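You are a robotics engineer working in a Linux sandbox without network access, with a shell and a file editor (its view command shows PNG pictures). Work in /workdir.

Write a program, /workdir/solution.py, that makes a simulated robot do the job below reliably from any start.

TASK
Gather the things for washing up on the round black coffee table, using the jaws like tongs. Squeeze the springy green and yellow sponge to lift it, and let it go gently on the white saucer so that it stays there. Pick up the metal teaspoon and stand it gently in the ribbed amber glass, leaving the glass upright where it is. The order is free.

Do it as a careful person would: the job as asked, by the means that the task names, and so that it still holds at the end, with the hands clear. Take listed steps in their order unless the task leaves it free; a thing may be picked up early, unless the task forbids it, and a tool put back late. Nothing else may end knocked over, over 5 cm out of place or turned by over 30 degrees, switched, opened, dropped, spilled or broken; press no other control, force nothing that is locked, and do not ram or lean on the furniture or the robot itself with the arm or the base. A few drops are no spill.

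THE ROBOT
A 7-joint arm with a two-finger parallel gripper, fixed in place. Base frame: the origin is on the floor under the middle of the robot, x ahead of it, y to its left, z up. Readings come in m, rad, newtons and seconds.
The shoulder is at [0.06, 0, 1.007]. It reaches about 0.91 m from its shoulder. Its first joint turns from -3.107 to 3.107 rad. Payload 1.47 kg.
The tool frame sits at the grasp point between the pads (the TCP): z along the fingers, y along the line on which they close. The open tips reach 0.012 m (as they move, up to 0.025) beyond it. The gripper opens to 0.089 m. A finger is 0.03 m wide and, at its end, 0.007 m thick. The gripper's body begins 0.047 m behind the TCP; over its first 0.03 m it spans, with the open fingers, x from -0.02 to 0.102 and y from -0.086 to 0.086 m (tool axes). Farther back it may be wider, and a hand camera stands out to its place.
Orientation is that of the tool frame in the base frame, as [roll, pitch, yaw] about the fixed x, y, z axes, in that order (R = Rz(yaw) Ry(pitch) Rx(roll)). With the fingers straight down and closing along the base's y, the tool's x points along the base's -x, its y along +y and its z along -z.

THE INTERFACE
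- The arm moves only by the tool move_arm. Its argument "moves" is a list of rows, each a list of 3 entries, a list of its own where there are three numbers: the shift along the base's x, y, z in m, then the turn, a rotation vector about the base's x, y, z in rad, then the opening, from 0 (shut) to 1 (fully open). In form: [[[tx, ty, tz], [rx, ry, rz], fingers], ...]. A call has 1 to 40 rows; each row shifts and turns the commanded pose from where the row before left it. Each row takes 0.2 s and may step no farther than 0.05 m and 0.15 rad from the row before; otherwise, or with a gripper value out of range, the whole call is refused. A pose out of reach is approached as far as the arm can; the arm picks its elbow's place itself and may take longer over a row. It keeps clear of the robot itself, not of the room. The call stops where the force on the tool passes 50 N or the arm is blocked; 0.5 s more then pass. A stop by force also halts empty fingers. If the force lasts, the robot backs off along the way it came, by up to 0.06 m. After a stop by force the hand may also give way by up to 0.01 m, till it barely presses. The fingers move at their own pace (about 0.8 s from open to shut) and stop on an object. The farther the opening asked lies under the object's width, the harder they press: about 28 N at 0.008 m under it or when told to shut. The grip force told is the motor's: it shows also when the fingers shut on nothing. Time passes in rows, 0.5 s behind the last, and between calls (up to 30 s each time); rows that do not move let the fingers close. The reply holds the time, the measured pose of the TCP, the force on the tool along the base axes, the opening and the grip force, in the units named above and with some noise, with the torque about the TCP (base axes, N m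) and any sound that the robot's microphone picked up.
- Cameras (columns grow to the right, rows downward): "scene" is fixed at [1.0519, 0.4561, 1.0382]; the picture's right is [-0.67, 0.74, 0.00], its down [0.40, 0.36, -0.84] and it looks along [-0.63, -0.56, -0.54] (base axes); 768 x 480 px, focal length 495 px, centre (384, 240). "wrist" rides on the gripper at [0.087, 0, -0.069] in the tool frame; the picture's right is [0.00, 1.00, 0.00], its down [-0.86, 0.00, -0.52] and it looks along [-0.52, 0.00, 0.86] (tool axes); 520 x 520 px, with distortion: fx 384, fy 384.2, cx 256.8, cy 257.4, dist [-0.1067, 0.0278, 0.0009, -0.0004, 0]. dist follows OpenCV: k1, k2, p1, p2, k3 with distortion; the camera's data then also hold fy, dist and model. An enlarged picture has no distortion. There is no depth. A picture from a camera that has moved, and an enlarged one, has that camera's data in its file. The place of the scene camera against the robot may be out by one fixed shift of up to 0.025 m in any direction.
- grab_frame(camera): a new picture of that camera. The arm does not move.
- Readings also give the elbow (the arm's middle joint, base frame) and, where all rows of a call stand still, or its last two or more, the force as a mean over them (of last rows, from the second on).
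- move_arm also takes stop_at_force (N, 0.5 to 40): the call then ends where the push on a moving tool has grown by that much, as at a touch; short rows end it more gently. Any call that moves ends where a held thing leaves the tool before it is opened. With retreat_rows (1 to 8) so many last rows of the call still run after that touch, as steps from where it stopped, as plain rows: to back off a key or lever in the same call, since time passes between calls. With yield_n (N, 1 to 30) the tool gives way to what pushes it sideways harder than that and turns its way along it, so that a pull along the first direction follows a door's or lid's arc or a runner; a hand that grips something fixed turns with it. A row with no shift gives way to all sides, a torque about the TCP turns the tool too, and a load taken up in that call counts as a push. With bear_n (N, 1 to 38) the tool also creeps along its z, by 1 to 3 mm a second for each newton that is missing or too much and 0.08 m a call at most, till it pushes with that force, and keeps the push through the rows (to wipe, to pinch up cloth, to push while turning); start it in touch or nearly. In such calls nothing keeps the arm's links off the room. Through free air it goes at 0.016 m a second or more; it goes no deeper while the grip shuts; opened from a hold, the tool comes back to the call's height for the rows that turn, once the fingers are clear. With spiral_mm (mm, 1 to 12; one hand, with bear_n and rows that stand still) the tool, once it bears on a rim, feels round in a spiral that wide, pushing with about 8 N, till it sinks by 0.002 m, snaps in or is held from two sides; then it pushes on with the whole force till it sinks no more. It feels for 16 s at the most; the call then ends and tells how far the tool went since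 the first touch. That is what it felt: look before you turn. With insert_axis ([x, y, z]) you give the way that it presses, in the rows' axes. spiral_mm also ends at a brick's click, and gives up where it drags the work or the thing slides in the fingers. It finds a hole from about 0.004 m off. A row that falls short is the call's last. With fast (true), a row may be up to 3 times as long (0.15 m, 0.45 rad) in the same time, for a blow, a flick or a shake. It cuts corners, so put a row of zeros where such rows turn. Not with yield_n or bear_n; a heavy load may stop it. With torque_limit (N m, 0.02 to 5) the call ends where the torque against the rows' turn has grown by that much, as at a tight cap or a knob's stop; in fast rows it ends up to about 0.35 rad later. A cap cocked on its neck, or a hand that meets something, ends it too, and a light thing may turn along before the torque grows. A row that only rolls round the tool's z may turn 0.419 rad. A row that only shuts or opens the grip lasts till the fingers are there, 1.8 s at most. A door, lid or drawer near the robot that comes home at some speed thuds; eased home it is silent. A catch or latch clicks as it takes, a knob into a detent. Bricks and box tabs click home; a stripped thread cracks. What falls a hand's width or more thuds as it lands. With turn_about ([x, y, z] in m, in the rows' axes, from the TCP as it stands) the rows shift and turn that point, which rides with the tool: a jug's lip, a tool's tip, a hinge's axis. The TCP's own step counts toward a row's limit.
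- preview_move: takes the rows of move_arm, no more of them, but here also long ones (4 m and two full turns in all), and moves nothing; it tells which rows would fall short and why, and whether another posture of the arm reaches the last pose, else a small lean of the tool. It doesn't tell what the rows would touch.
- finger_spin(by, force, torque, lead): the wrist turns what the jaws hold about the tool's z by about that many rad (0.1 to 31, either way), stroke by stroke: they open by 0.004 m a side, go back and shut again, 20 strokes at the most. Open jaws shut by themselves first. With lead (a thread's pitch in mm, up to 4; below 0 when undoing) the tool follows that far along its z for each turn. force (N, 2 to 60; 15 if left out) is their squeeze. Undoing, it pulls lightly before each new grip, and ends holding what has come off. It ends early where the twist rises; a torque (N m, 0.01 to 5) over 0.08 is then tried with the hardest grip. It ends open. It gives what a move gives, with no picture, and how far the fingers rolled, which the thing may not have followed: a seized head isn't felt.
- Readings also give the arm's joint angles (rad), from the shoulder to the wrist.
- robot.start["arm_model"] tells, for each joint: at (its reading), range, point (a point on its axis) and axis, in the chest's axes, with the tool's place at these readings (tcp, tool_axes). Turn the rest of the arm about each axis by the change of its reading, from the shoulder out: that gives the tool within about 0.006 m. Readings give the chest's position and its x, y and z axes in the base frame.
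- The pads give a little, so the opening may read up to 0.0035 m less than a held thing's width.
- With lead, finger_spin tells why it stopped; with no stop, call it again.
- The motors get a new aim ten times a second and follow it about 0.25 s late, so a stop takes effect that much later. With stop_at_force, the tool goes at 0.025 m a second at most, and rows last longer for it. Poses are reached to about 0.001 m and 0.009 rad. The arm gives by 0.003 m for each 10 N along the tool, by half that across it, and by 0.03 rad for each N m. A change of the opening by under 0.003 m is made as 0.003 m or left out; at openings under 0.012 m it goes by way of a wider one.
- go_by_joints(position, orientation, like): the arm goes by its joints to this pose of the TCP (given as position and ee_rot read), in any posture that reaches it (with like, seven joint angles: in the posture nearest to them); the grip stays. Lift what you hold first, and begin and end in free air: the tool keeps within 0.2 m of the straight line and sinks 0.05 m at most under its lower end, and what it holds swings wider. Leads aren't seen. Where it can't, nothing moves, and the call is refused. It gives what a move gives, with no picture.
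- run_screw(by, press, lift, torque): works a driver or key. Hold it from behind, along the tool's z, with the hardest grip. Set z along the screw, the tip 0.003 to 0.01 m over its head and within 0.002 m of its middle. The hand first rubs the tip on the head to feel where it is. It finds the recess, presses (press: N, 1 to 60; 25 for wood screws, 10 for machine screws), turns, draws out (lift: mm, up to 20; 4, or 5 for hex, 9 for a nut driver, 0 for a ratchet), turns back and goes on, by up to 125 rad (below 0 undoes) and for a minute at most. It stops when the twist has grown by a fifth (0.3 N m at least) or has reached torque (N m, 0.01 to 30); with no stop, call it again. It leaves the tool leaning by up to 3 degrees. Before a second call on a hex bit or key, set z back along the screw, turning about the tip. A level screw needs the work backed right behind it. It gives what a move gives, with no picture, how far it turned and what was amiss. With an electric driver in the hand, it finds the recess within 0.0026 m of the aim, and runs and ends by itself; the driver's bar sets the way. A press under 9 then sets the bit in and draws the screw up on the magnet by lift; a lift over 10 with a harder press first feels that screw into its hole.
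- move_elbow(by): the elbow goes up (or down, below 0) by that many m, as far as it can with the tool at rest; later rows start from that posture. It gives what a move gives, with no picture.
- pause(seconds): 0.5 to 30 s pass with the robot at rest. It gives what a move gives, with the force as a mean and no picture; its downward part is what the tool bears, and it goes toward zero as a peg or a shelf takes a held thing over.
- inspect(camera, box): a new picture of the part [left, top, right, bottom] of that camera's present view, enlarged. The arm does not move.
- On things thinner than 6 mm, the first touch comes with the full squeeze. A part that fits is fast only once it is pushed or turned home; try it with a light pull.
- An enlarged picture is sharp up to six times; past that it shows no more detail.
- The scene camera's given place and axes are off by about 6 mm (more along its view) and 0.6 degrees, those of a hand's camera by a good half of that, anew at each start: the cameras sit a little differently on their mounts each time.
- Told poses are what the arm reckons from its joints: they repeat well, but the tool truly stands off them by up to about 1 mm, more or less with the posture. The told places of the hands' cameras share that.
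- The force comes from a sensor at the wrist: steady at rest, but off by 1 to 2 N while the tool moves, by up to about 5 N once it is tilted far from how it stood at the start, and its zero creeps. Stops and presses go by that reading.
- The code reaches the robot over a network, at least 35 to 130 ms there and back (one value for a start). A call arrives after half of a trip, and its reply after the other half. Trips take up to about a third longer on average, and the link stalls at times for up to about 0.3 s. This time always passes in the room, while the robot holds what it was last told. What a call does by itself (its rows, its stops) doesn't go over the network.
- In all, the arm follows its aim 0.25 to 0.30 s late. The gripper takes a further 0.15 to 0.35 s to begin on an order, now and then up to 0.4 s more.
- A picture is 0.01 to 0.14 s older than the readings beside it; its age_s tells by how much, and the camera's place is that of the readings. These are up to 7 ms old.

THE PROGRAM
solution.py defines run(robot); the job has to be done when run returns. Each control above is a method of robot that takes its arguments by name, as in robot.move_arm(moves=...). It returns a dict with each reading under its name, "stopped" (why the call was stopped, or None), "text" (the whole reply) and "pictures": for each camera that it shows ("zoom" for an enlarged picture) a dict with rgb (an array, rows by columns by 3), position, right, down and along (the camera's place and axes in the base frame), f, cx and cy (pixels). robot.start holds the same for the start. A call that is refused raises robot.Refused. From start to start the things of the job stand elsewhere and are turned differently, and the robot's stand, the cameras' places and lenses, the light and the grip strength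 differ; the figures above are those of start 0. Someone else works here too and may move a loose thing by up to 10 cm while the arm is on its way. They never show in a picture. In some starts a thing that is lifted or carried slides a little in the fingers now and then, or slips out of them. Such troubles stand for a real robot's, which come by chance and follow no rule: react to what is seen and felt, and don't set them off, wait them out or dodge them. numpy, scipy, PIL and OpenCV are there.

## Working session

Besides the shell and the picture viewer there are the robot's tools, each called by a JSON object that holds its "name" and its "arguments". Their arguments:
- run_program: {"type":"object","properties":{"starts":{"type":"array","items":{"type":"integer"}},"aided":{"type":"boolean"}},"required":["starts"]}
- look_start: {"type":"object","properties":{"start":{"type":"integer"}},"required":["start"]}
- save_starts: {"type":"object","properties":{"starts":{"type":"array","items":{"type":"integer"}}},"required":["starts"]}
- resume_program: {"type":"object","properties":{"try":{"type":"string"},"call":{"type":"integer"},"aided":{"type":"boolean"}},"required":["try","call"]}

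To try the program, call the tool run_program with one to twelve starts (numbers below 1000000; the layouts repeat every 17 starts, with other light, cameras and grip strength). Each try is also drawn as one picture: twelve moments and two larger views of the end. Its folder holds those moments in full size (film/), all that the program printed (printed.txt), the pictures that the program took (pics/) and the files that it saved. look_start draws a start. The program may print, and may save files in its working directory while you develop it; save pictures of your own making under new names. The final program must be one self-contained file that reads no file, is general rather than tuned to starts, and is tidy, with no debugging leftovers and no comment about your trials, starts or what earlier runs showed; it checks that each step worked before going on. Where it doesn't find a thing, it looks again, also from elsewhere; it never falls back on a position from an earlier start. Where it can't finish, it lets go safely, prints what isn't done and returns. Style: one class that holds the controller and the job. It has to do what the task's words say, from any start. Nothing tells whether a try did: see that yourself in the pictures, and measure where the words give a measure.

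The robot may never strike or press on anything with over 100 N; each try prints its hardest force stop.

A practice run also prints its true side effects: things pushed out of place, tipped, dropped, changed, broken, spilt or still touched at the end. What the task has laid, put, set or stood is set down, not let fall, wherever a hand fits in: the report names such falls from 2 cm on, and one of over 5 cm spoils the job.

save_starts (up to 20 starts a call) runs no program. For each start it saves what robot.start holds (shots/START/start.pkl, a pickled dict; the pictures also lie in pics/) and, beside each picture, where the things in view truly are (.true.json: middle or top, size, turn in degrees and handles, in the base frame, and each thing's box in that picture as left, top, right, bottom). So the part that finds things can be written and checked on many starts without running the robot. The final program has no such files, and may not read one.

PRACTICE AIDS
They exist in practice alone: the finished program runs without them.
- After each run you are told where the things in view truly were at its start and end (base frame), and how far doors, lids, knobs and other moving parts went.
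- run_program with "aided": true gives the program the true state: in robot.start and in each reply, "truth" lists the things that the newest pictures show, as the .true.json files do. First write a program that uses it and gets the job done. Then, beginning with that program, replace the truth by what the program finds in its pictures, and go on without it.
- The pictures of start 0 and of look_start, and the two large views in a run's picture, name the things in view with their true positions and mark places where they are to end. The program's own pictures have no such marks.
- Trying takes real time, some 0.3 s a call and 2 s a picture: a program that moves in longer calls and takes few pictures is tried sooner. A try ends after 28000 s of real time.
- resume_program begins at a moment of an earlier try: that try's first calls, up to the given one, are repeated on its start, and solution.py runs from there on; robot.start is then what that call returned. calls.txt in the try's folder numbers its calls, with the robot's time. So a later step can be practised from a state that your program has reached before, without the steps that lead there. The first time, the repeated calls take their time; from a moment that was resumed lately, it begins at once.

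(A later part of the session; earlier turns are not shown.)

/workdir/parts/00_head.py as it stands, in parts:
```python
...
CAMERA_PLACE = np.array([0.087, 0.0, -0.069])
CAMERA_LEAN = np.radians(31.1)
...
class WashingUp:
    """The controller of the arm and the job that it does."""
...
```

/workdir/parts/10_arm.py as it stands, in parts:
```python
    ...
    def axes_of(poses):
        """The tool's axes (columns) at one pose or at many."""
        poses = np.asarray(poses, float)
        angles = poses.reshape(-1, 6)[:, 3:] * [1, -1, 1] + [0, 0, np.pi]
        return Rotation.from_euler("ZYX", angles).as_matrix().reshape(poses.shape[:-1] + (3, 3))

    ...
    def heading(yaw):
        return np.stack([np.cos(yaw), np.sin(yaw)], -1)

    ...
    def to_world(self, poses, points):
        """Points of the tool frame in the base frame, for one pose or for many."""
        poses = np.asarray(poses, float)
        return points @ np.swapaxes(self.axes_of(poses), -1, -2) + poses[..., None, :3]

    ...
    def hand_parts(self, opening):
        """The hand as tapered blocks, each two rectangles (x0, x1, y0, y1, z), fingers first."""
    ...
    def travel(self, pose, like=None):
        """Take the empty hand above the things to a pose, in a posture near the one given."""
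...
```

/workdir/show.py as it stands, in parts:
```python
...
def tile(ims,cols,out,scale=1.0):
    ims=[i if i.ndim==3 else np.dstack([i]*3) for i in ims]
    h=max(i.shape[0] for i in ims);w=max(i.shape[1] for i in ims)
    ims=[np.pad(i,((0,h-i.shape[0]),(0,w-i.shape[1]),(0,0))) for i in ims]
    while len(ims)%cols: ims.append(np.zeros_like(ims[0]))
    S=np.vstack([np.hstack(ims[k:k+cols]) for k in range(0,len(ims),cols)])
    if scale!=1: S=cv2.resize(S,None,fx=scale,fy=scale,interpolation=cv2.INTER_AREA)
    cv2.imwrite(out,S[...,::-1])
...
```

```bash
cd /workdir && cat parts/40_plan.py parts/x_truth.py parts/x_aided.py; cat show.py t1.py lay.py build.sh
```

```text
    # ---------------------------------------------------------------- planning

    @staticmethod
    def tightness(room, least, plenty):
        """A cost that is 0 with plenty of room, 1 at the least allowed and endless below that."""
        return np.where(room < least, np.inf, np.clip((plenty - room) / (plenty - least), 0, 1) ** 2)

    def aimed(self, angles, tool_points, targets):
        """Poses with these angles that bring each point of the tool onto its target."""
        poses = np.hstack([np.zeros((len(angles), 3)), angles])
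        offsets = (self.axes_of(poses) @ np.asarray(tool_points)[..., None])[..., 0]
        poses[:, :3] = targets - offsets
        return poses

    @staticmethod
    def across(yaw, pitch, roll):
        """Angles of a hand that leans along and round a lying thing and still shuts square across it."""
        return Rotation.from_euler("ZXY", np.c_[yaw, roll, -pitch]).as_euler("ZYX") * [1, -1, 1]

    def to_tool(self, pose, points):
        return (points - pose[:3]) @ self.axes_of(pose)

    def sponge_grasps(self):
        """Grasps across the sponge's width, leaning where reach or room asks for it."""
        sponge = self.things["sponge"]
        flip, pitch, roll, shift = np.array(list(itertools.product(
            (0, np.pi), np.radians([0, 8, -8, 16, -16, 24, -24, 32, -32, 40, -40]),
            np.radians([0, 6, -6, 12, -12]), (0, 0.012, -0.012)))).T
        sunk = FINGER_HALF_WIDTH * np.abs(np.sin(pitch)) + 0.036 * np.abs(np.sin(roll))
        tips = np.c_[sponge["xy"] + shift[:, None] * self.heading(sponge["yaw"]),
                     sponge["top"] - SPONGE_HEIGHT + 0.005 + sunk]
        poses = self.aimed(self.across(sponge["yaw"] + flip, pitch, roll),
                           [0, 0, self.reach_of_tips(SPONGE_SQUEEZE)], tips)
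        poses[:, :2] += 0.008 * self.axes_of(poses)[:, :2, 2]
        return poses, 1.5 * pitch ** 2 + 4 * np.abs(roll) + 25 * np.abs(shift)

    def sponge_points(self):
        """The middle of the sponge's underside, then its corners."""
        sponge = self.things["sponge"]
        signs = np.array([(0, 0, -1), *itertools.product((-1, 1), (-1, 1), (-1, 0))])
        local = signs * [SPONGE_LENGTH / 2, SPONGE_WIDTH / 2, SPONGE_HEIGHT]
        return Rotation.from_euler("z", sponge["yaw"]).apply(local) + [*sponge["xy"], sponge["top"]]

    def sponge_placings(self, grasp, load):
        """Poses that rest the held sponge level in the middle of the saucer."""
        yaws = grasp[3] + np.radians(np.arange(-180, 180, 15))
        angles = np.c_[yaws, np.tile(grasp[4:], (len(yaws), 1))]
        poses = self.aimed(angles, load[0], np.r_[self.things["saucer"]["xy"], TABLE_Z + SAUCER_SEAT])
        room = self.hand_clearance(poses, SPONGE_RELEASE, without=("sponge", "saucer"))
        return poses, 2 * self.tightness(room, 0.006, 0.03)

    def spoon_points(self, places=None):
        """The spoon's middle line from the bowl's tip to the handle's end, where it lies or at (x, y, yaw)."""
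        if places is None:
            places = np.r_[self.things["spoon"]["xy"], self.things["spoon"]["yaw"]]
        along = np.linspace(SPOON_LENGTH, 0, 15)
        xy = places[..., None, :2] + (along - SPOON_LENGTH / 2)[:, None] * self.heading(places[..., None, 2])
        height = TABLE_Z + np.interp(along, SPOON_SHAPE[:, 0], SPOON_SHAPE[:, 2])
        return np.concatenate([xy, np.broadcast_to(height[:, None], xy.shape[:-1] + (1,))], -1)

    def leaning_grasp(self, xy, yaw, pitch, from_end):
        """Poses whose low finger corners touch the table beside the handle, with the bowl under the camera."""
        yaw, pitch, from_end = np.broadcast_arrays(yaw, pitch, from_end)
        corner = np.c_[xy + (from_end - SPOON_LENGTH / 2)[:, None] * self.heading(yaw), np.full(len(yaw), TABLE_Z)]
        return self.aimed(np.c_[yaw, pitch, np.zeros(len(yaw))],
                          [-FINGER_HALF_WIDTH, 0, self.reach_of_tips(SPOON_APPROACH)], corner)

    def standing_grasps(self):
        """Grasps that leave enough of the spoon free to reach the glass's floor."""
        spoon = self.things["spoon"]
        pitch = SPOON_PITCH + np.radians([0, 5, -5, -10])
        return self.leaning_grasp(spoon["xy"], spoon["yaw"], pitch, SPOON_HOLD), 8 * (pitch - SPOON_PITCH) ** 2

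    def standing_placings(self, grasp, load):
        """Poses that stand the held spoon on the glass's floor, leaning toward the rim."""
        glass = self.things["amber glass"]
        chord = load[0] - load[-1]
        lean, aside, short = np.array(list(itertools.product(
            np.radians([11, 14, 17, 20]), (0.002, 0.005, 0.008), (0, 0.004, 0.008, 0.013)))).T
        pitch = lean - np.arctan2(chord[0], chord[2])
        shapes = self.aimed(np.c_[0 * pitch, pitch, 0 * pitch], load[0],
                            np.c_[aside, 0 * aside, TABLE_Z + GLASS_FLOOR + short])
        hand = self.to_world(shapes, self.hand_points(SPOON_RELEASE))
        beside = np.abs(np.linalg.norm(hand[..., :2], axis=2) - GLASS_RADIUS) - GLASS_WALL / 2
        from_wall = np.hypot(np.maximum(beside, 0), np.maximum(hand[..., 2] - glass["top"], 0)).min(1)
        cost = 1.5 * self.tightness(from_wall, 0.005, 0.013) + 150 * short + 4 * (lean - np.radians(19)) ** 2
        shape = shapes[np.argmin(cost)]
        yaws = np.radians(np.arange(0, 360, 10))
        poses = np.tile(shape, (len(yaws), 1))
        poses[:, :2] = glass["xy"] + shape[0] * self.heading(yaws) + shape[1] * self.heading(yaws + np.pi / 2)
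        poses[:, 3] = yaws
        room = self.hand_clearance(poses, SPOON_RELEASE, without=("spoon", "amber glass"))
        return poses, cost.min() + 2 * self.tightness(room, 0.008, 0.04)

    def shifting_grasps(self):
        """Grasps at the raised neck of the spoon, from either side and at many leans."""
        spoon = self.things["spoon"]
        flip, from_end, pitch, roll = np.array(list(itertools.product(
            (0, np.pi), (0.052, 0.063, 0.074), np.radians(np.arange(-50, 51, 10)),
            np.radians([0, 6, -6, 12, -12])))).T
        poses = self.aimed(self.across(spoon["yaw"] + flip, pitch, roll), [0, 0, self.reach_of_tips(SPOON_APPROACH)],
                           np.c_[spoon["xy"] + (from_end - SPOON_LENGTH / 2)[:, None] * self.heading(spoon["yaw"]),
                                 np.zeros(len(flip))])
        poses[:, 2] += TABLE_Z - self.to_world(poses, self.hand_points(SPOON_APPROACH))[..., 2].min(1)
        low_corner = from_end - FINGER_HALF_WIDTH * np.sign(pitch) * np.cos(flip)
        handle = np.interp(np.where(pitch == 0, from_end, low_corner), SPOON_SHAPE[:, 0], SPOON_SHAPE[:, 2])
        overlap = handle - 0.023 * np.abs(np.sin(roll))
        return poses, self.tightness(overlap, 0.003, 0.009) + pitch ** 2 + 10 * np.abs(roll) + 0.1 * flip

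    def free_spots(self):
        """Places (x, y, yaw) on the table where the spoon can well be taken for standing, and their costs."""
        steps = np.arange(-0.18, 0.181, 0.02)
        spots = np.array(list(itertools.product(steps, steps, np.radians(np.arange(0, 360, 15)))))
        spots[:, :2] += self.table
        lines = self.spoon_points(spots)
        inside = TABLE_RADIUS - np.linalg.norm(lines[..., :2] - self.table, axis=2).max(1)
        cost = (self.tightness(inside, 0.03, 0.11)
                + self.tightness(self.distance_to_things(lines, without=("spoon",)), 0.022, 0.045)
                + 2 * np.linalg.norm(spots[:, :2] - self.things["spoon"]["xy"], axis=1))
        spots, cost = spots[np.isfinite(cost)], cost[np.isfinite(cost)]
        grasps = self.leaning_grasp(spots[:, :2], spots[:, 2], SPOON_PITCH, SPOON_HOLD)
        points = self.hand_points(SPOON_APPROACH)[::3]
        cost += 2 * self.tightness(self.distance_to_things(self.to_world(grasps, points), ("spoon",)), 0.018, 0.045)
        spots, cost, grasps = (part[np.isfinite(cost)] for part in (spots, cost, grasps))
        if len(spots):
            cost += self.tightness(self.postures(grasps)[1].max(1), 0.25, 0.6)
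        best = np.argsort(cost)[:120]
        return spots[best], cost[best]

    def shifting_placings(self, spots, grasp, load):
        """Poses that lay the held spoon down at the spots."""
        places, cost = spots
        line = self.to_world(grasp, load)
        yaws = grasp[3] + places[:, 2] - np.arctan2(*(line[0] - line[-1])[1::-1])
        poses = self.aimed(np.c_[yaws, np.tile(grasp[4:], (len(yaws), 1))], load[len(load) // 2],
                           self.spoon_points(places)[:, len(load) // 2])
        room = self.hand_clearance(poses, SPOON_APPROACH, without=("spoon",))
        return poses, cost + 2 * self.tightness(room, 0.008, 0.03)

    def plan_carry(self, name, start, joints, load, placings, heights):
        """The cheapest route (lifted, over the goal, at the goal) that the arm can follow, and its cost."""
        poses, cost = placings
        good = np.argsort(cost)[:60]
        good = good[np.isfinite(cost[good])]
        if not len(good):
            return None, np.inf
        poses, cost = np.tile(poses[good], (2, 1)), np.tile(cost[good], 2)
        turn = self.wrap(poses[:, 3] - start[3])
        turn[len(good):] -= 2 * np.pi * np.where(turn[len(good):] < 0, -1, 1)
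        poses[:, 3] = start[3] + turn
        starts = np.tile(start, (len(poses), 1))
        routes = np.concatenate([
            np.stack([starts, self.at_height(starts, z), self.at_height(poses, z), poses], 1) for z in heights])
        _, slack = self.follow(routes, np.tile(joints, (len(routes), 1)))
        cost = (np.tile(cost + 0.12 * np.abs(turn), len(heights)) + self.tightness(slack, 0.08, 0.45)
                + 4 * (routes[:, 1, 2] - min(heights)))
        carried = np.vstack([self.hand_points(self.carry_opening(name))[::2], load])
        for best in np.argsort(cost)[:np.isfinite(cost).sum()]:
            across = routes[best, 1] + np.linspace(0, 1, 20)[:, None] * (routes[best, 2] - routes[best, 1])
            if self.distance_to_things(self.to_world(across, carried), without=(name,)).min() > 0.015:
                return routes[best, 1:], cost[best]
        return None, np.inf

    @staticmethod
    def carry_opening(name):
        return SPONGE_SQUEEZE if name == "sponge" else SPOON_RELEASE

    def plan_grasp(self, name, grasps, placings, heights, least_room):
        """The best grasp from which the thing can also be put down, with the arm's posture; or None."""
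        poses, cost = grasps
        opening, points = ((FULL_OPENING, self.sponge_points()) if name == "sponge"
                           else (SPOON_APPROACH, self.spoon_points()))
        cost = cost + 2 * self.tightness(self.hand_clearance(poses, opening, without=(name,)), least_room, 0.03)
        joints, slack = self.postures(poses)
        cost = cost[:, None] + self.tightness(slack, 0.08, 0.45) + 0.15 * np.abs(joints[..., 2])
        best, least = None, np.inf
        for tried, flat in enumerate(np.argsort(cost, axis=None)):
            index, variant = np.unravel_index(flat, cost.shape)
            if cost[index, variant] >= least or tried >= (6 if best else 60):
                break
            grasp, posture = poses[index], joints[index, variant]
            load = self.to_tool(grasp, points)
            _, rest = self.plan_carry(name, grasp, posture, load, placings(grasp, load), heights)
            if cost[index, variant] + rest < least:
                best, least = (grasp, posture), cost[index, variant] + rest
        return best

    def set_truth(self,T):
        N={'sponge':'sponge','saucer':'saucer','teaspoon':'spoon','used amber glass':'amber glass'}
        for n,t in T.items():
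            if 'table' in n: continue
            xy=np.array(t['centre'][:2])
            if n=='sponge':
                c=np.array(t['corners'])[:,:2]; e=max((c[1]-c[0],c[2]-c[1]),key=np.linalg.norm)
                th=dict(xy=xy,yaw=np.arctan2(e[1],e[0]),radius=0.036,spread=(-0.02,0,0.02),top=t['top_z']-0.001)
            elif n=='teaspoon':
                th=dict(xy=xy,yaw=np.radians(t['yaw']),radius=0.015,spread=(-0.06,-0.03,0,0.03,0.055),top=0.44)
            else: th=dict(xy=xy,radius=t['size'][0]/2,top=t['foot_top_z'][1])
            self.things[N.get(n,n)]=th

    def sync(self):
        self.reading=self.robot.pause(seconds=0.5); self.set_truth(self.robot.T)
    def shot(self,tag,pose=None,camera='wrist'):
        p=self.look_from(pose) if pose is not None else self.photograph(camera)
        p['truth']=dict(self.robot.T); p['tag']=tag; self.log.append(p); return p
    def close_view(self,tag,point,slant,dist,yaws):
        for a in yaws:
            pose=self.view_pose(point,self.bearing(point)+a,slant,dist)
            if self.postures(pose)[1].max()>0.1: return self.shot(tag,pose)
    def info(self,tag,name):
        r=self.reading; t=self.robot.T[name]
        s=f"{t['centre']} yaw {t.get('yaw')} tilt {t.get('tilt')} z {t.get('foot_top_z',t.get('top_z'))} tool {(1000*self.to_tool(self.pose(),np.array(t['centre']))).round(0)}"
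        LOG.append(f"{tag:8s} t {r['t']} z {r['position'][2]} F {r.get('mean force',r['wrist_force'])} w {r['width']} gf {r['gripper_force']} stop {str(r['stopped'])[:50]} | {s}")
    def take(self,name,N,grasp,posture):
        LOG.append(f'grasp {np.degrees(grasp[3:]).round()}')
        op=FULL_OPENING if name=='sponge' else SPOON_APPROACH
        self.set_fingers(op); self.travel(self.at_height(grasp,HOVER_Z),posture); self.shot('hover '+name); self.shot('hover '+name,camera='scene')
        self.go(grasp+[0,0,0.04,0,0,0],pace=0.7); self.shot('near '+name)
        if name=='sponge':
            self.go(grasp,pace=0.3); self.set_fingers(SPONGE_SQUEEZE,4)
        else:
            self.go(grasp+[0,0,0.004,0,0,0],pace=0.3); self.feel_down(grasp,0.004,2.5); self.nudge([0,0,0.0005]); self.set_fingers(0.0)
        self.info('shut',N)
        load=self.to_tool(self.pose(),self.sponge_points() if name=='sponge' else self.spoon_points())
        self.move(self.pose()+[0,0,0.025,0,0,0],pace=0.3); self.info('lift',N); self.shot('lifted '+name)
        return load
    def carry(self,name,N,grasp,load,placings,heights):
        route,c=self.plan_carry(name,self.pose(),self.joints(),load,placings(grasp,load),heights)
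        self.go(route[0],route[1],pace=0.6); self.info('over',N); self.shot('over '+name); self.shot('over '+name,camera='scene')
        self.go(route[2]+[0,0,0.012,0,0,0],pace=0.4); self.info('low',N)
        self.feel_down(route[2],0.008,1.5); self.info('touch',N); LOG.append(f'   dz {self.pose()[2]-route[2][2]:.4f}')
        self.set_fingers(SPONGE_RELEASE if name=='sponge' else SPOON_RELEASE,3); self.info('open',N)
        self.move(self.pose()+[0,0,0.04,0,0,0],pace=0.3); self.rise(HOVER_Z); self.info('left',N)
    def job(self):
        import functools
        self.log=[]; T=self.robot.T
        p=self.keep(self.robot.start['pictures']['scene'],False); p['truth']=dict(T); p['tag']='scene'; self.log.append(p)
        c=np.mean([T[n]['centre'][:2] for n in ('sponge','used amber glass')],0)*0.7+0.3*np.array(T['teaspoon']['centre'][:2])
        for a in np.radians([150,90,30,-30,-90,-150]):
            self.shot('survey',self.view_pose(np.r_[c,0.46],self.bearing(c)+a,0.3,0.49))
        self.sync()
        a,b=self.things['used clear glass']['xy'],self.things['used smoked glass']['xy']; d=(b-a)/np.linalg.norm(b-a)
        self.table=(a+b)/2-0.0093*d+0.017*np.array([d[1],-d[0]])
        self.close_view('top amber',np.array(T['used amber glass']['centre'])+[0,0,0.061],0.0,0.24,(-1.2,1.2,-2,2,0))
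        self.close_view('top smoked',np.array(T['used smoked glass']['centre'])+[0,0,0.061],0.0,0.24,(-1.2,1.2,-2,2,0))
        self.close_view('top spoon',np.array(T['teaspoon']['centre']),0.15,0.30,(-1.2,1.2,-2,2,0))
        self.sync()
        g,q=self.plan_grasp('sponge',self.sponge_grasps(),self.sponge_placings,[HOVER_Z],0.003)
        load=self.take('sponge','sponge',g,q); self.carry('sponge','sponge',g,load,self.sponge_placings,[HOVER_Z])
        self.sync()
        plan=self.plan_grasp('spoon',self.standing_grasps(),self.standing_placings,[SPOON_CARRY_Z],0.012)
        if not plan:
            pl=functools.partial(self.shifting_placings,self.free_spots())
            g,q=self.plan_grasp('spoon',self.shifting_grasps(),pl,[SPOON_SHIFT_Z,HOVER_Z],0.003)
            load=self.take('spoon','teaspoon',g,q); self.carry('spoon','teaspoon',g,load,pl,[SPOON_SHIFT_Z,HOVER_Z]); self.sync()
            plan=self.plan_grasp('spoon',self.standing_grasps(),self.standing_placings,[SPOON_CARRY_Z],0.012)
        g,q=plan
        load=self.take('spoon','teaspoon',g,q); self.carry('spoon','teaspoon',g,load,self.standing_placings,[SPOON_CARRY_Z])
        self.set_fingers(FULL_OPENING)
        s=np.array(T['used amber glass']['centre'])+[0,0,0.061]
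        self.close_view('end amber',s,0.0,0.24,(-1.2,1.2,-2,2,0)); self.close_view('end amber',s,0.4,0.26,(1.2,-1.2,-2,2,0))


LOG=[]
class Spy:
    def __init__(self,robot):
        self.r=robot; self.start=robot.start; self.Refused=robot.Refused; self.T={t['name']:t for t in robot.start.get('truth',[])}; self.n=0; self.last=robot.start
    def __getattr__(self,k):
        def f(**a):
            r=getattr(self.r,k)(**a); self.n+=1
            for t in r.get('truth',[]):
                o=self.T.get(t['name'])
                if o and np.linalg.norm(np.subtract(o['centre'],t['centre']))>0.004 and (self.last['gripper_force']<1 and r.get('gripper_force',0)<1 or t['name'] not in ('sponge','teaspoon')):
                    print('!! MOVED',t['name'],o['centre'],'->',t['centre'],'call',self.n,k,'t',r.get('t'),'tcp',self.last['position'],'->',r.get('position'))
                self.T[t['name']]=t
            if 'position' in r: self.last=r
            if r['stopped'] and 'as much as' not in r['stopped']: print('!! STOP',self.n,r['stopped'][:60])
            if 'sound' in r['text'].lower() or 'thud' in r['text']: print('!! SOUND',[l for l in r['text'].split('\n') if 'sound' in l.lower() or 'thud' in l],list(r))
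            return r
        return f


def run(robot):
    import pickle,traceback
    np.set_printoptions(suppress=True,precision=4)
    w=WashingUp(Spy(robot))
    try: w.job()
    except Exception: print(traceback.format_exc()[-200:])
    pickle.dump(dict(log=w.log,table=w.table,start={k:v for k,v in robot.start.items() if k!='pictures'}),open('data.pkl','wb'))
    open('log.txt','w').write('\n'.join(LOG)+'\n')
import pickle,sys,numpy as np,cv2
def tile(ims,cols,out,scale=1.0):
    ims=[i if i.ndim==3 else np.dstack([i]*3) for i in ims]
    h=max(i.shape[0] for i in ims);w=max(i.shape[1] for i in ims)
    ims=[np.pad(i,((0,h-i.shape[0]),(0,w-i.shape[1]),(0,0))) for i in ims]
    while len(ims)%cols: ims.append(np.zeros_like(ims[0]))
    S=np.vstack([np.hstack(ims[k:k+cols]) for k in range(0,len(ims),cols)])
    if scale!=1: S=cv2.resize(S,None,fx=scale,fy=scale,interpolation=cv2.INTER_AREA)
    cv2.imwrite(out,S[...,::-1])
if __name__=='__main__':
    d=pickle.load(open(sys.argv[1]+'/data.pkl','rb'))
    tile([p['rgb'] for k in ('survey','spoon','used amber glass','used smoked glass','sponge') for p in d[k] if p],4,'/tmp/a.png',0.75)
import pickle,numpy as np,cv2,json
from PIL import Image
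def proj(c,P):
    d=np.array(P)-c['position']; z=d@np.array(c['along']); x=(d@np.array(c['right']))/z; y=(d@np.array(c['down']))/z
    if 'dist' in c:
        k1,k2,p1,p2,k3=c['dist']; r=x*x+y*y; g=1+k1*r+k2*r*r
        x,y=x*g+2*p1*x*y+p2*(r+2*x*x),y*g+p1*(r+2*y*y)+2*p2*x*y
    return np.stack([c['cx']+c['f']*x,c['cy']+c.get('fy',c['f'])*y],-1)
def warp(c,ctr,z,half,res):
    a=np.arange(-half,half,res); X,Y=np.meshgrid(a+ctr[0],a+ctr[1])
    u=proj(c,np.stack([X,Y,0*X+z],-1)).astype(np.float32)
    return cv2.remap(c['rgb'],u[...,0],u[...,1],cv2.INTER_LINEAR)
if __name__=='__main__':
    c=json.load(open('runs/002_start0/pics/002_wrist.json')); c['rgb']=np.array(Image.open('runs/002_start0/pics/002_wrist.png').convert('RGB'))
    im=warp(c,(0.641,-0.027),0.425,0.3,0.001)
    for r in (220,240,250,260): cv2.circle(im,(300,300),r,(0,255,0),1)
    log=pickle.load(open('runs/003_start0/shape.pkl','rb'))
    sp=[]
    for nm,c,*_ in log[6:9]:
        a,b=np.meshgrid(np.arange(-0.08,0.08,0.0002),np.arange(-0.02,0.02,0.0002))
        d=np.array([-1,1,0])/2**.5;n=np.array([-1,-1,0])/2**.5
        P=np.array([0.653,-0.039,0.425])+a[...,None]*d+b[...,None]*n
        u=proj(c,P).astype(np.float32); w=cv2.remap(c['rgb'],u[...,0],u[...,1],cv2.INTER_LINEAR)
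        for k in range(0,800,50): cv2.line(w,(k,0),(k,199),(0,255,0),1)
        for k in range(0,200,50): cv2.line(w,(0,k),(799,k),(0,255,0),1)
        sp.append(w); v=c['position']-[0.653,-0.039,0.425]; print(nm,v@d,v@n,v[2],v@n/v[2])
    cv2.imwrite('/tmp/a.png',np.hstack([im,np.vstack(sp)])[...,::-1])
import pickle,numpy as np,time,json
from scipy.spatial.transform import Rotation
ref={t['name']:t for t in json.load(open('shots/8/pics/000_scene.true.json'))['things']}
def layout(s):
    class R: start=pickle.load(open(f'shots/{s}/start.pkl','rb'))
    T={t['name']:t for t in json.load(open(f'shots/{s}/pics/000_scene.true.json'))['things']}
    a=next(n for n in ('used clear glass','used smoked glass','saucer') if n in T)
    dy=np.radians(T[a]['yaw']-ref[a]['yaw'])
    for n in ref:
        if n not in T:
            t=dict(ref[n]); t['centre']=Rotation.from_euler('z',dy).apply(np.array(ref[n]['centre'])-ref[a]['centre'])+T[a]['centre']; T[n]=t
    return R,T
#!/bin/bash
# usage: build.sh part...  -> solution.py
cd /workdir; cat "$@" > solution.py; python3 -m py_compile solution.py && wc -l solution.py
```

```bash
cd /workdir && cat > /tmp/a.py <<'E'
import pickle,numpy as np,sys
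sys.path.insert(0,'/workdir')
from show import tile
d=pickle.load(open('runs/008_start3/data.pkl','rb'))
print([(p['tag'],p['on_hand']) for p in d['log']])
print({k:v for k,v in d['log'][1].items() if k not in('rgb','truth')})
print(d['log'][1]['truth'])
tile([p['rgb'] for p in d['log'][1:10]],3,'/tmp/a.png',0.9)
ims=[pickle.load(open(f'shots/{s}/start.pkl','rb'))['pictures']['scene']['rgb'] for s in range(17)]
tile(ims[:16],4,'/tmp/b.png',0.55)
E
python3 /tmp/a.py
```

```text
[('scene', False), ('survey', True), ('survey', True), ('survey', True), ('survey', True), ('survey', True), ('survey', True), ('top amber', True), ('top smoked', True), ('top spoon', True), ('hover sponge', True), ('hover sponge', False), ('near sponge', True), ('lifted sponge', True), ('over sponge', True), ('over sponge', False), ('hover spoon', True), ('hover spoon', False), ('near spoon', True), ('lifted spoon', True), ('over spoon', True), ('over spoon', False), ('hover spoon', True), ('hover spoon', False), ('near spoon', True), ('lifted spoon', True), ('over spoon', True), ('over spoon', False), ('end amber', True), ('end amber', True)]
{'position': array([0.3369, 0.3528, 0.9275]), 'right': array([-2.173e-01,  9.761e-01,  7.000e-04]), 'down': array([0.9072, 0.2017, 0.3693]), 'along': array([ 0.3603,  0.0808, -0.9293]), 'f': 384.0, 'cx': 256.8, 'cy': 257.4, 'fy': 384.2, 'dist': array([-0.1067,  0.0278,  0.0009, -0.0004,  0.    ]), 'model': 'radial', 'age_s': 0.056, 'on_hand': True, 'pose': array([ 4.09900000e-01,  3.69000000e-01,  8.45900000e-01, -2.92200000e+00,
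        1.64000000e-01, -1.59265359e-03]), 'joints': array([ 0.688,  0.372,  0.099,  1.899,  0.061,  1.012, -2.615]), 'opening': 0.089, 'tag': 'survey'}
{'sponge': {'name': 'sponge', 'centre': [0.471, 0.218, 0.441], 'corners': [[0.473, 0.164, 0.428], [0.52, 0.24, 0.442], [0.469, 0.272, 0.428], [0.422, 0.195, 0.428]], 'top_z': 0.457}, 'saucer': {'name': 'saucer', 'centre': [0.625, 0.285, 0.435], 'size': [0.15, 0.148, 0.02], 'yaw': -135.0, 'tilt': 0, 'foot_top_z': [0.425, 0.445]}, 'teaspoon': {'name': 'teaspoon', 'centre': [0.484, 0.399, 0.432], 'size': [0.14, 0.029, 0.014], 'yaw': -45.0, 'tilt': 0, 'foot_top_z': [0.425, 0.439], 'handles': [[0.47, 0.412, 0.432]]}, 'used amber glass': {'name': 'used amber glass', 'centre': [0.481, 0.538, 0.486], 'size': [0.092, 0.09, 0.122], 'yaw': -39.0, 'tilt': 0, 'foot_top_z': [0.425, 0.547]}, 'used smoked glass': {'name': 'used smoked glass', 'centre': [0.361, 0.293, 0.486], 'size': [0.092, 0.09, 0.122], 'yaw': -135.0, 'tilt': 0, 'foot_top_z': [0.425, 0.547]}, 'used paper cup': {'name': 'used paper cup', 'centre': [0.364, 0.395, 0.464], 'size': [0.066, 0.065, 0.078], 'yaw': -15.0, 'tilt': 0, 'foot_top_z': [0.425, 0.503]}, 'used clear glass': {'name': 'used clear glass', 'centre': [0.631, 0.44, 0.484], 'size': [0.074, 0.072, 0.118], 'yaw': -135.0, 'tilt': 0, 'foot_top_z': [0.425, 0.543]}}
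```

View /tmp/a.png

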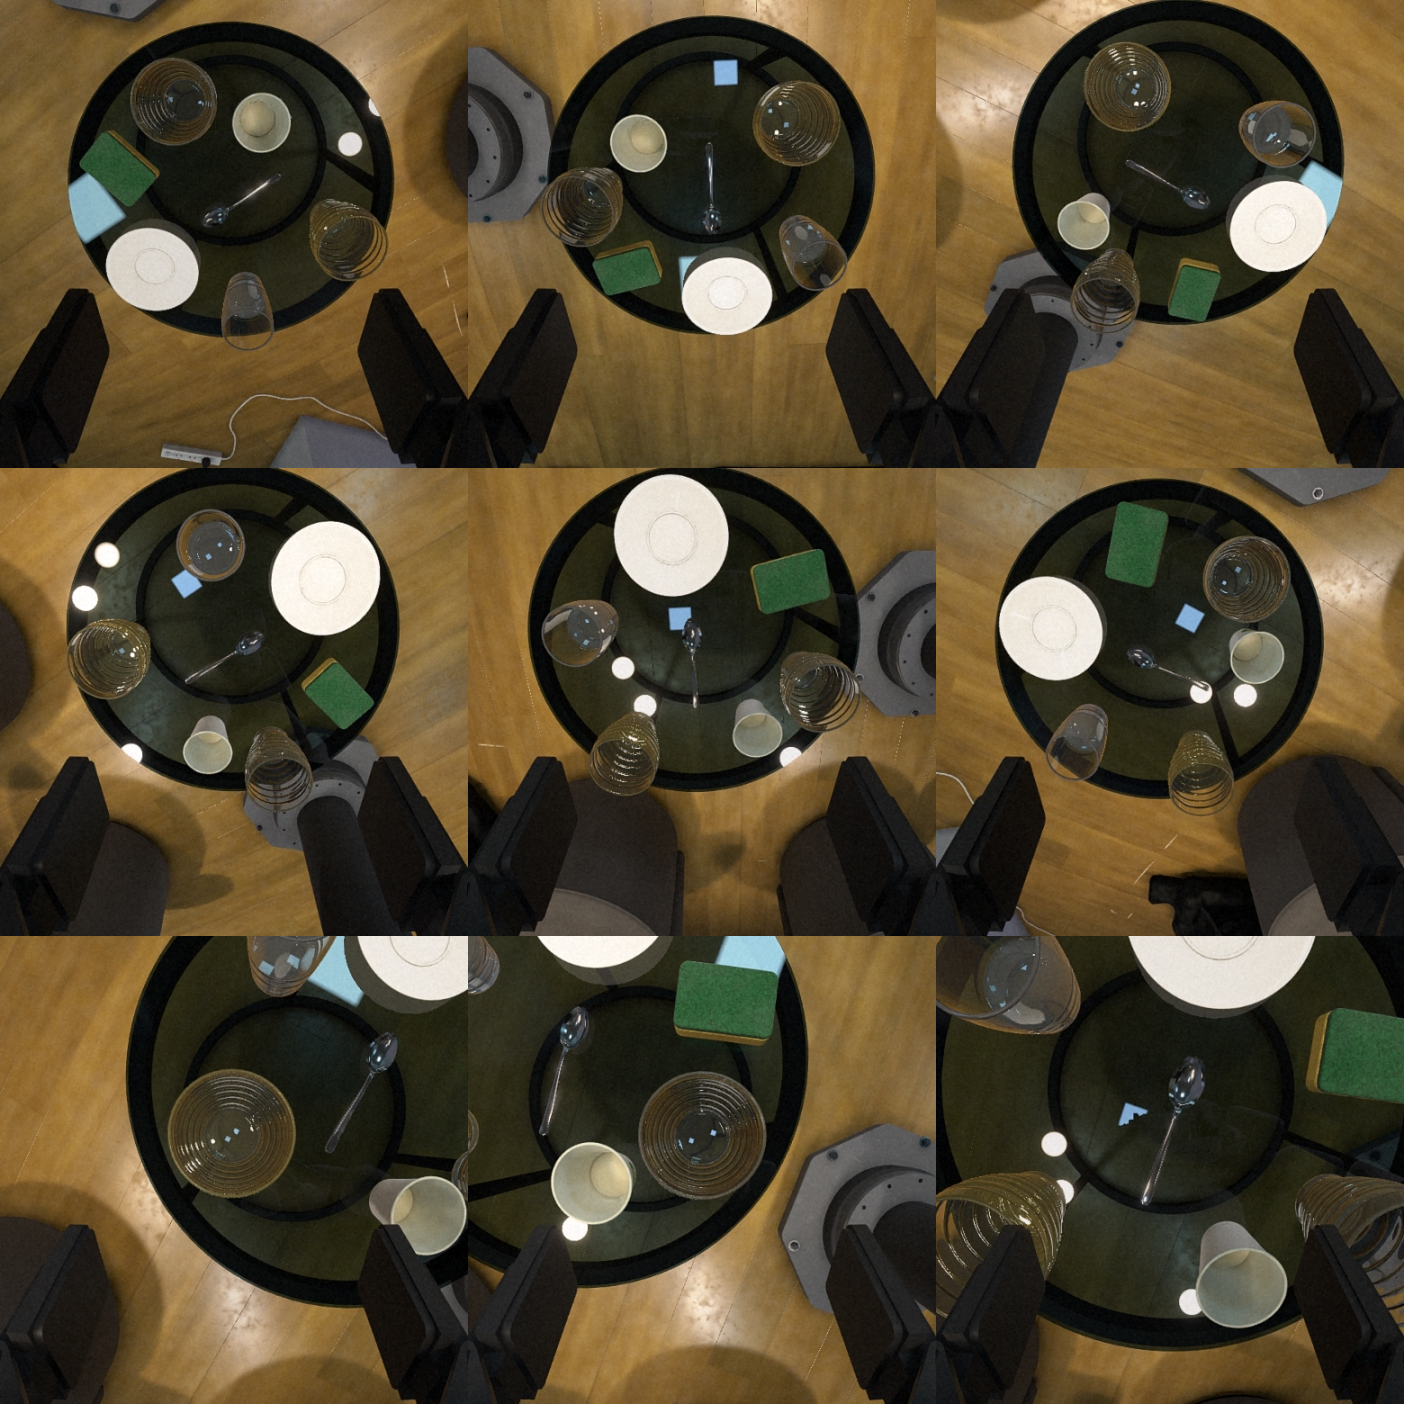

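View /tmp/b.png

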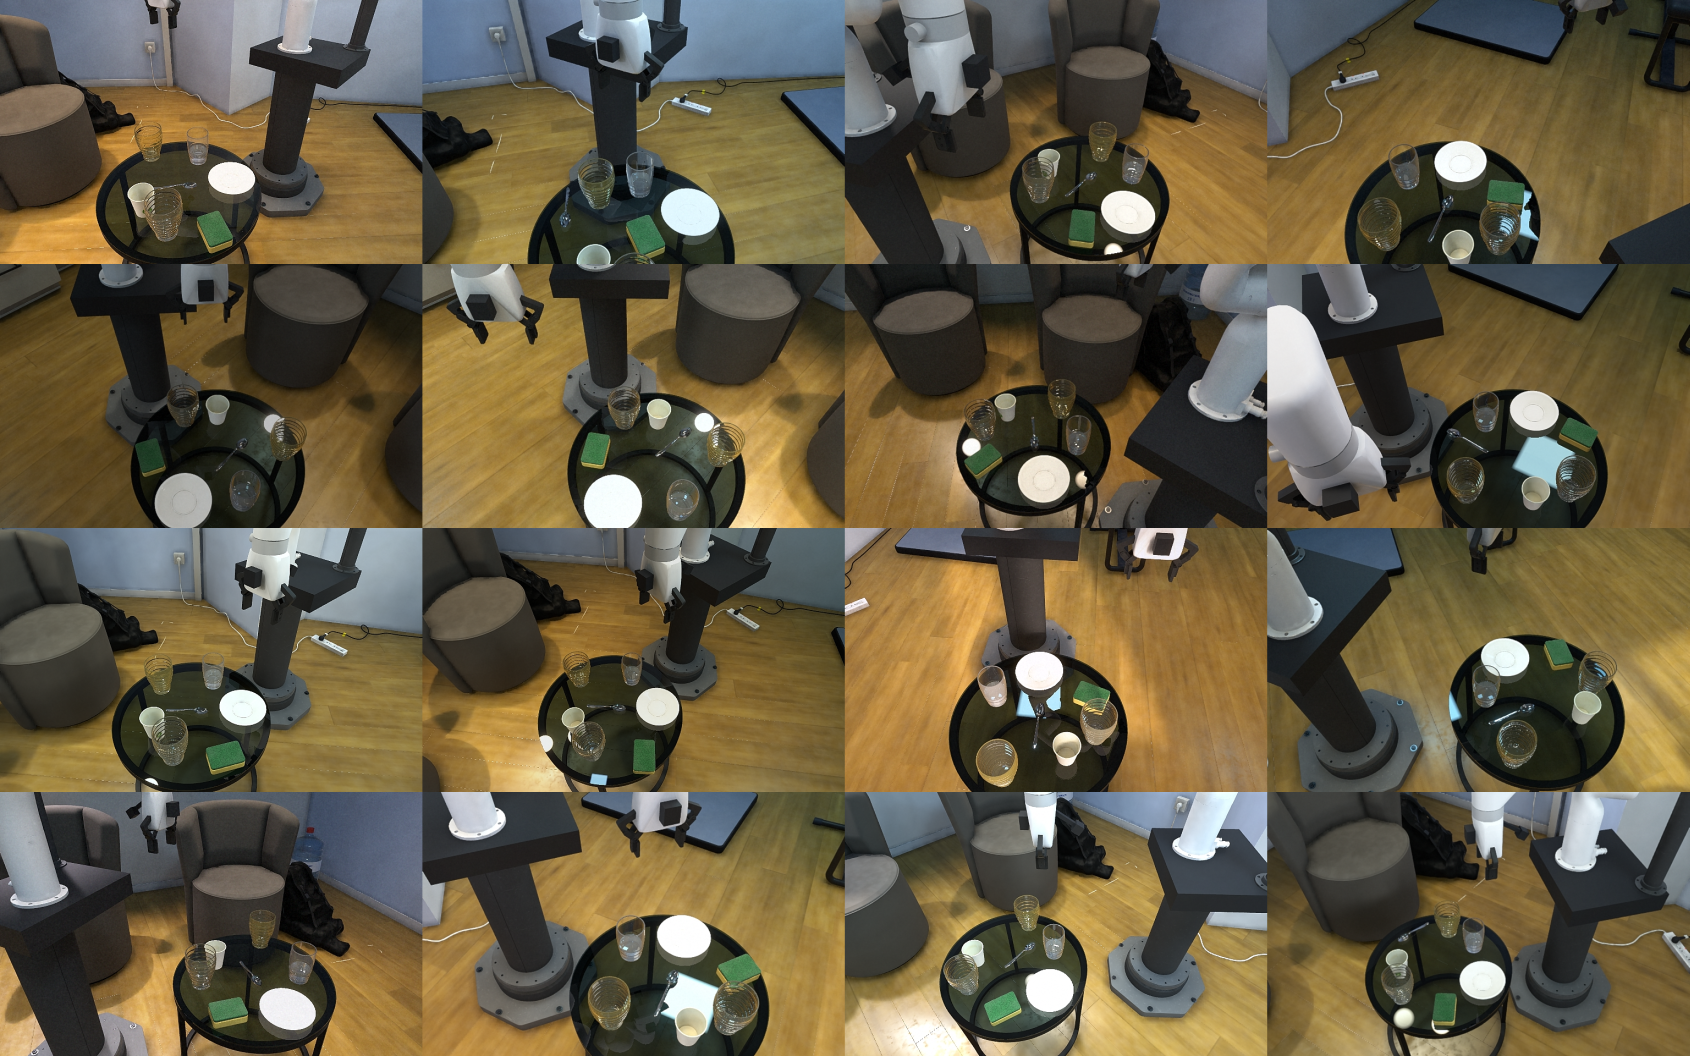

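```bash
cd /workdir && cat > data.py <<'E'
import pickle,glob,numpy as np,importlib.util,sys
from scipy.spatial.transform import Rotation
def cls(*parts):
    src=''.join(open(f'/workdir/parts/{p}.py').read() for p in parts)
    open('/tmp/mod_dev.py','w').write(src)
    spec=importlib.util.spec_from_file_location('mod_dev','/tmp/mod_dev.py'); m=importlib.util.module_from_spec(spec); spec.loader.exec_module(m); return m
def sets(pat='runs/00[68]_start*'):
    for f in sorted(glob.glob(pat+'/data.pkl')):
        d=pickle.load(open(f,'rb'))
        class R: start=d['start']
        yield f.split('/')[1],R,d
def tagged(d,tag,hand=True): return [p for p in d['log'] if p['tag']==tag and p['on_hand']==hand]
E
cat > parts/20_camera.py <<'E'

    # ---------------------------------------------------------------- pictures

    def keep(self, picture, on_hand, load=None):
        """Note with a picture where the hand stood, and which pixels it and its load leave free."""
        picture = dict(picture, on_hand=on_hand, pose=self.pose())
        return dict(picture, free=self.free_pixels(picture, max(self.reading["width"], 0.0), load))

    def free_pixels(self, picture, opening, load):
        blocks = [np.array([(x, y, face[4]) for face in part for x in face[:2] for y in face[2:4]])
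                  for part in self.hand_parts(opening)[:9]]
        free = np.ones(picture["rgb"].shape[:2], np.uint8)
        for block in blocks + ([] if load is None else [load]):
            pixels = self.project(picture, self.to_world(picture["pose"], block))
            pixels = np.clip(pixels[np.isfinite(pixels[:, 0])], -5000, 5000)
            if len(pixels):
                cv2.fillConvexPoly(free, cv2.convexHull(pixels.astype(np.int32)), 0)
        return cv2.erode(free, np.ones((13, 13), np.uint8), borderValue=0)

    def photograph(self, camera="wrist", load=None):
        return self.keep(self.robot.grab_frame(camera=camera)["pictures"][camera], camera == "wrist", load)

    def view_pose(self, point, yaw, slant, distance, raised=0.08):
        """The pose whose camera sees a point from that side, a little above the picture's middle."""
        pose = np.array([0, 0, 0, yaw, CAMERA_LEAN - slant - raised, 0])
        camera = point + distance * np.r_[np.sin(slant) * self.heading(yaw), np.cos(slant)]
        pose[:3] = camera - self.axes_of(pose) @ CAMERA_PLACE
        return pose

    def look_from(self, pose):
        self.travel(pose)
        self.reading = self.robot.pause(seconds=0.5)
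        return self.photograph()

    def project(self, picture, points, mount=None):
        """Pixels of points in the base frame; NaN where they lie behind the lens."""
        axes = np.array([picture["right"], picture["down"], picture["along"]])
        local = (points - np.asarray(picture["position"])) @ axes.T
        if picture["on_hand"]:
            mount = self.mount if mount is None else mount
            local = (local - mount[:3]) @ Rotation.from_rotvec(mount[3:]).as_matrix()
        depth = np.where(local[..., 2] > 0.005, local[..., 2], np.nan)
        x, y = local[..., 0] / depth, local[..., 1] / depth
        if "dist" in picture:
            k1, k2, p1, p2, k3 = picture["dist"]
            r2 = x * x + y * y
            gain = 1 + r2 * (k1 + r2 * (k2 + r2 * k3))
            x, y = (x * gain + 2 * p1 * x * y + p2 * (r2 + 2 * x * x),
                    y * gain + p1 * (r2 + 2 * y * y) + 2 * p2 * x * y)
        return np.stack([picture["cx"] + picture["f"] * x,
                         picture["cy"] + picture.get("fy", picture["f"]) * y], -1)

    def flatten(self, picture, centre, z, count, step):
        """The picture laid on a level square of cells round a place, and which cells it shows."""
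        ticks = np.arange(-count, count + 1) * step
        x, y = np.meshgrid(centre[0] + ticks, centre[1] + ticks)
        pixels = self.project(picture, np.dstack([x, y, np.full_like(x, z)]))
        pixels = np.clip(np.nan_to_num(pixels, nan=-9), -9, 9000).astype(np.float32)
        pixels_per_cell = step * picture["f"] / np.linalg.norm(np.r_[centre, z] - picture["position"])
        rgb = cv2.GaussianBlur(picture["rgb"].astype(np.float32), (0, 0), max(0.5, 0.5 * pixels_per_cell))
        return (cv2.remap(rgb, pixels, None, cv2.INTER_LINEAR, borderMode=cv2.BORDER_REPLICATE),
                cv2.remap(picture["free"], pixels, None, cv2.INTER_NEAREST))

    def bearing(self, xy):
        """The direction in which a place lies from the shoulder."""
        return np.arctan2(xy[1] - self.shoulder[1], xy[0] - self.shoulder[0])
E
cat > /tmp/a.py <<'E'
import sys; sys.path.insert(0,'/workdir')
from data import *; from show import tile
m=cls('00_head','10_arm','20_camera')
ims=[];ms=[]
for n,R,d in sets():
    w=m.WashingUp(R)
    for p in d['log']: p['free']=w.free_pixels(p,p['opening'],None)
    S=tagged(d,'survey')[:6]
    F=[w.flatten(p,d['table'],0.432,250,0.001) for p in S]
    a=np.array([np.where(v[...,None]>0,f,np.nan) for f,v in F])
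    ims.append(np.clip(np.nan_to_num(np.nanmedian(a,0))*2,0,255).astype(np.uint8))
    if n=='008_start3':
        for t in ('survey','near sponge','lifted sponge','over sponge','hover spoon','near spoon','lifted spoon','over spoon'):
            p=tagged(d,t)[-1]; o=p['rgb'].copy(); o[p['free']==0,0]=120; ms.append(o)
tile(ims[:9],3,'/tmp/a.png',0.9); tile(ms,4,'/tmp/b.png',0.7)
E
python3 /tmp/a.py 2>&1 | tail -5
```

```text
(no output)
```

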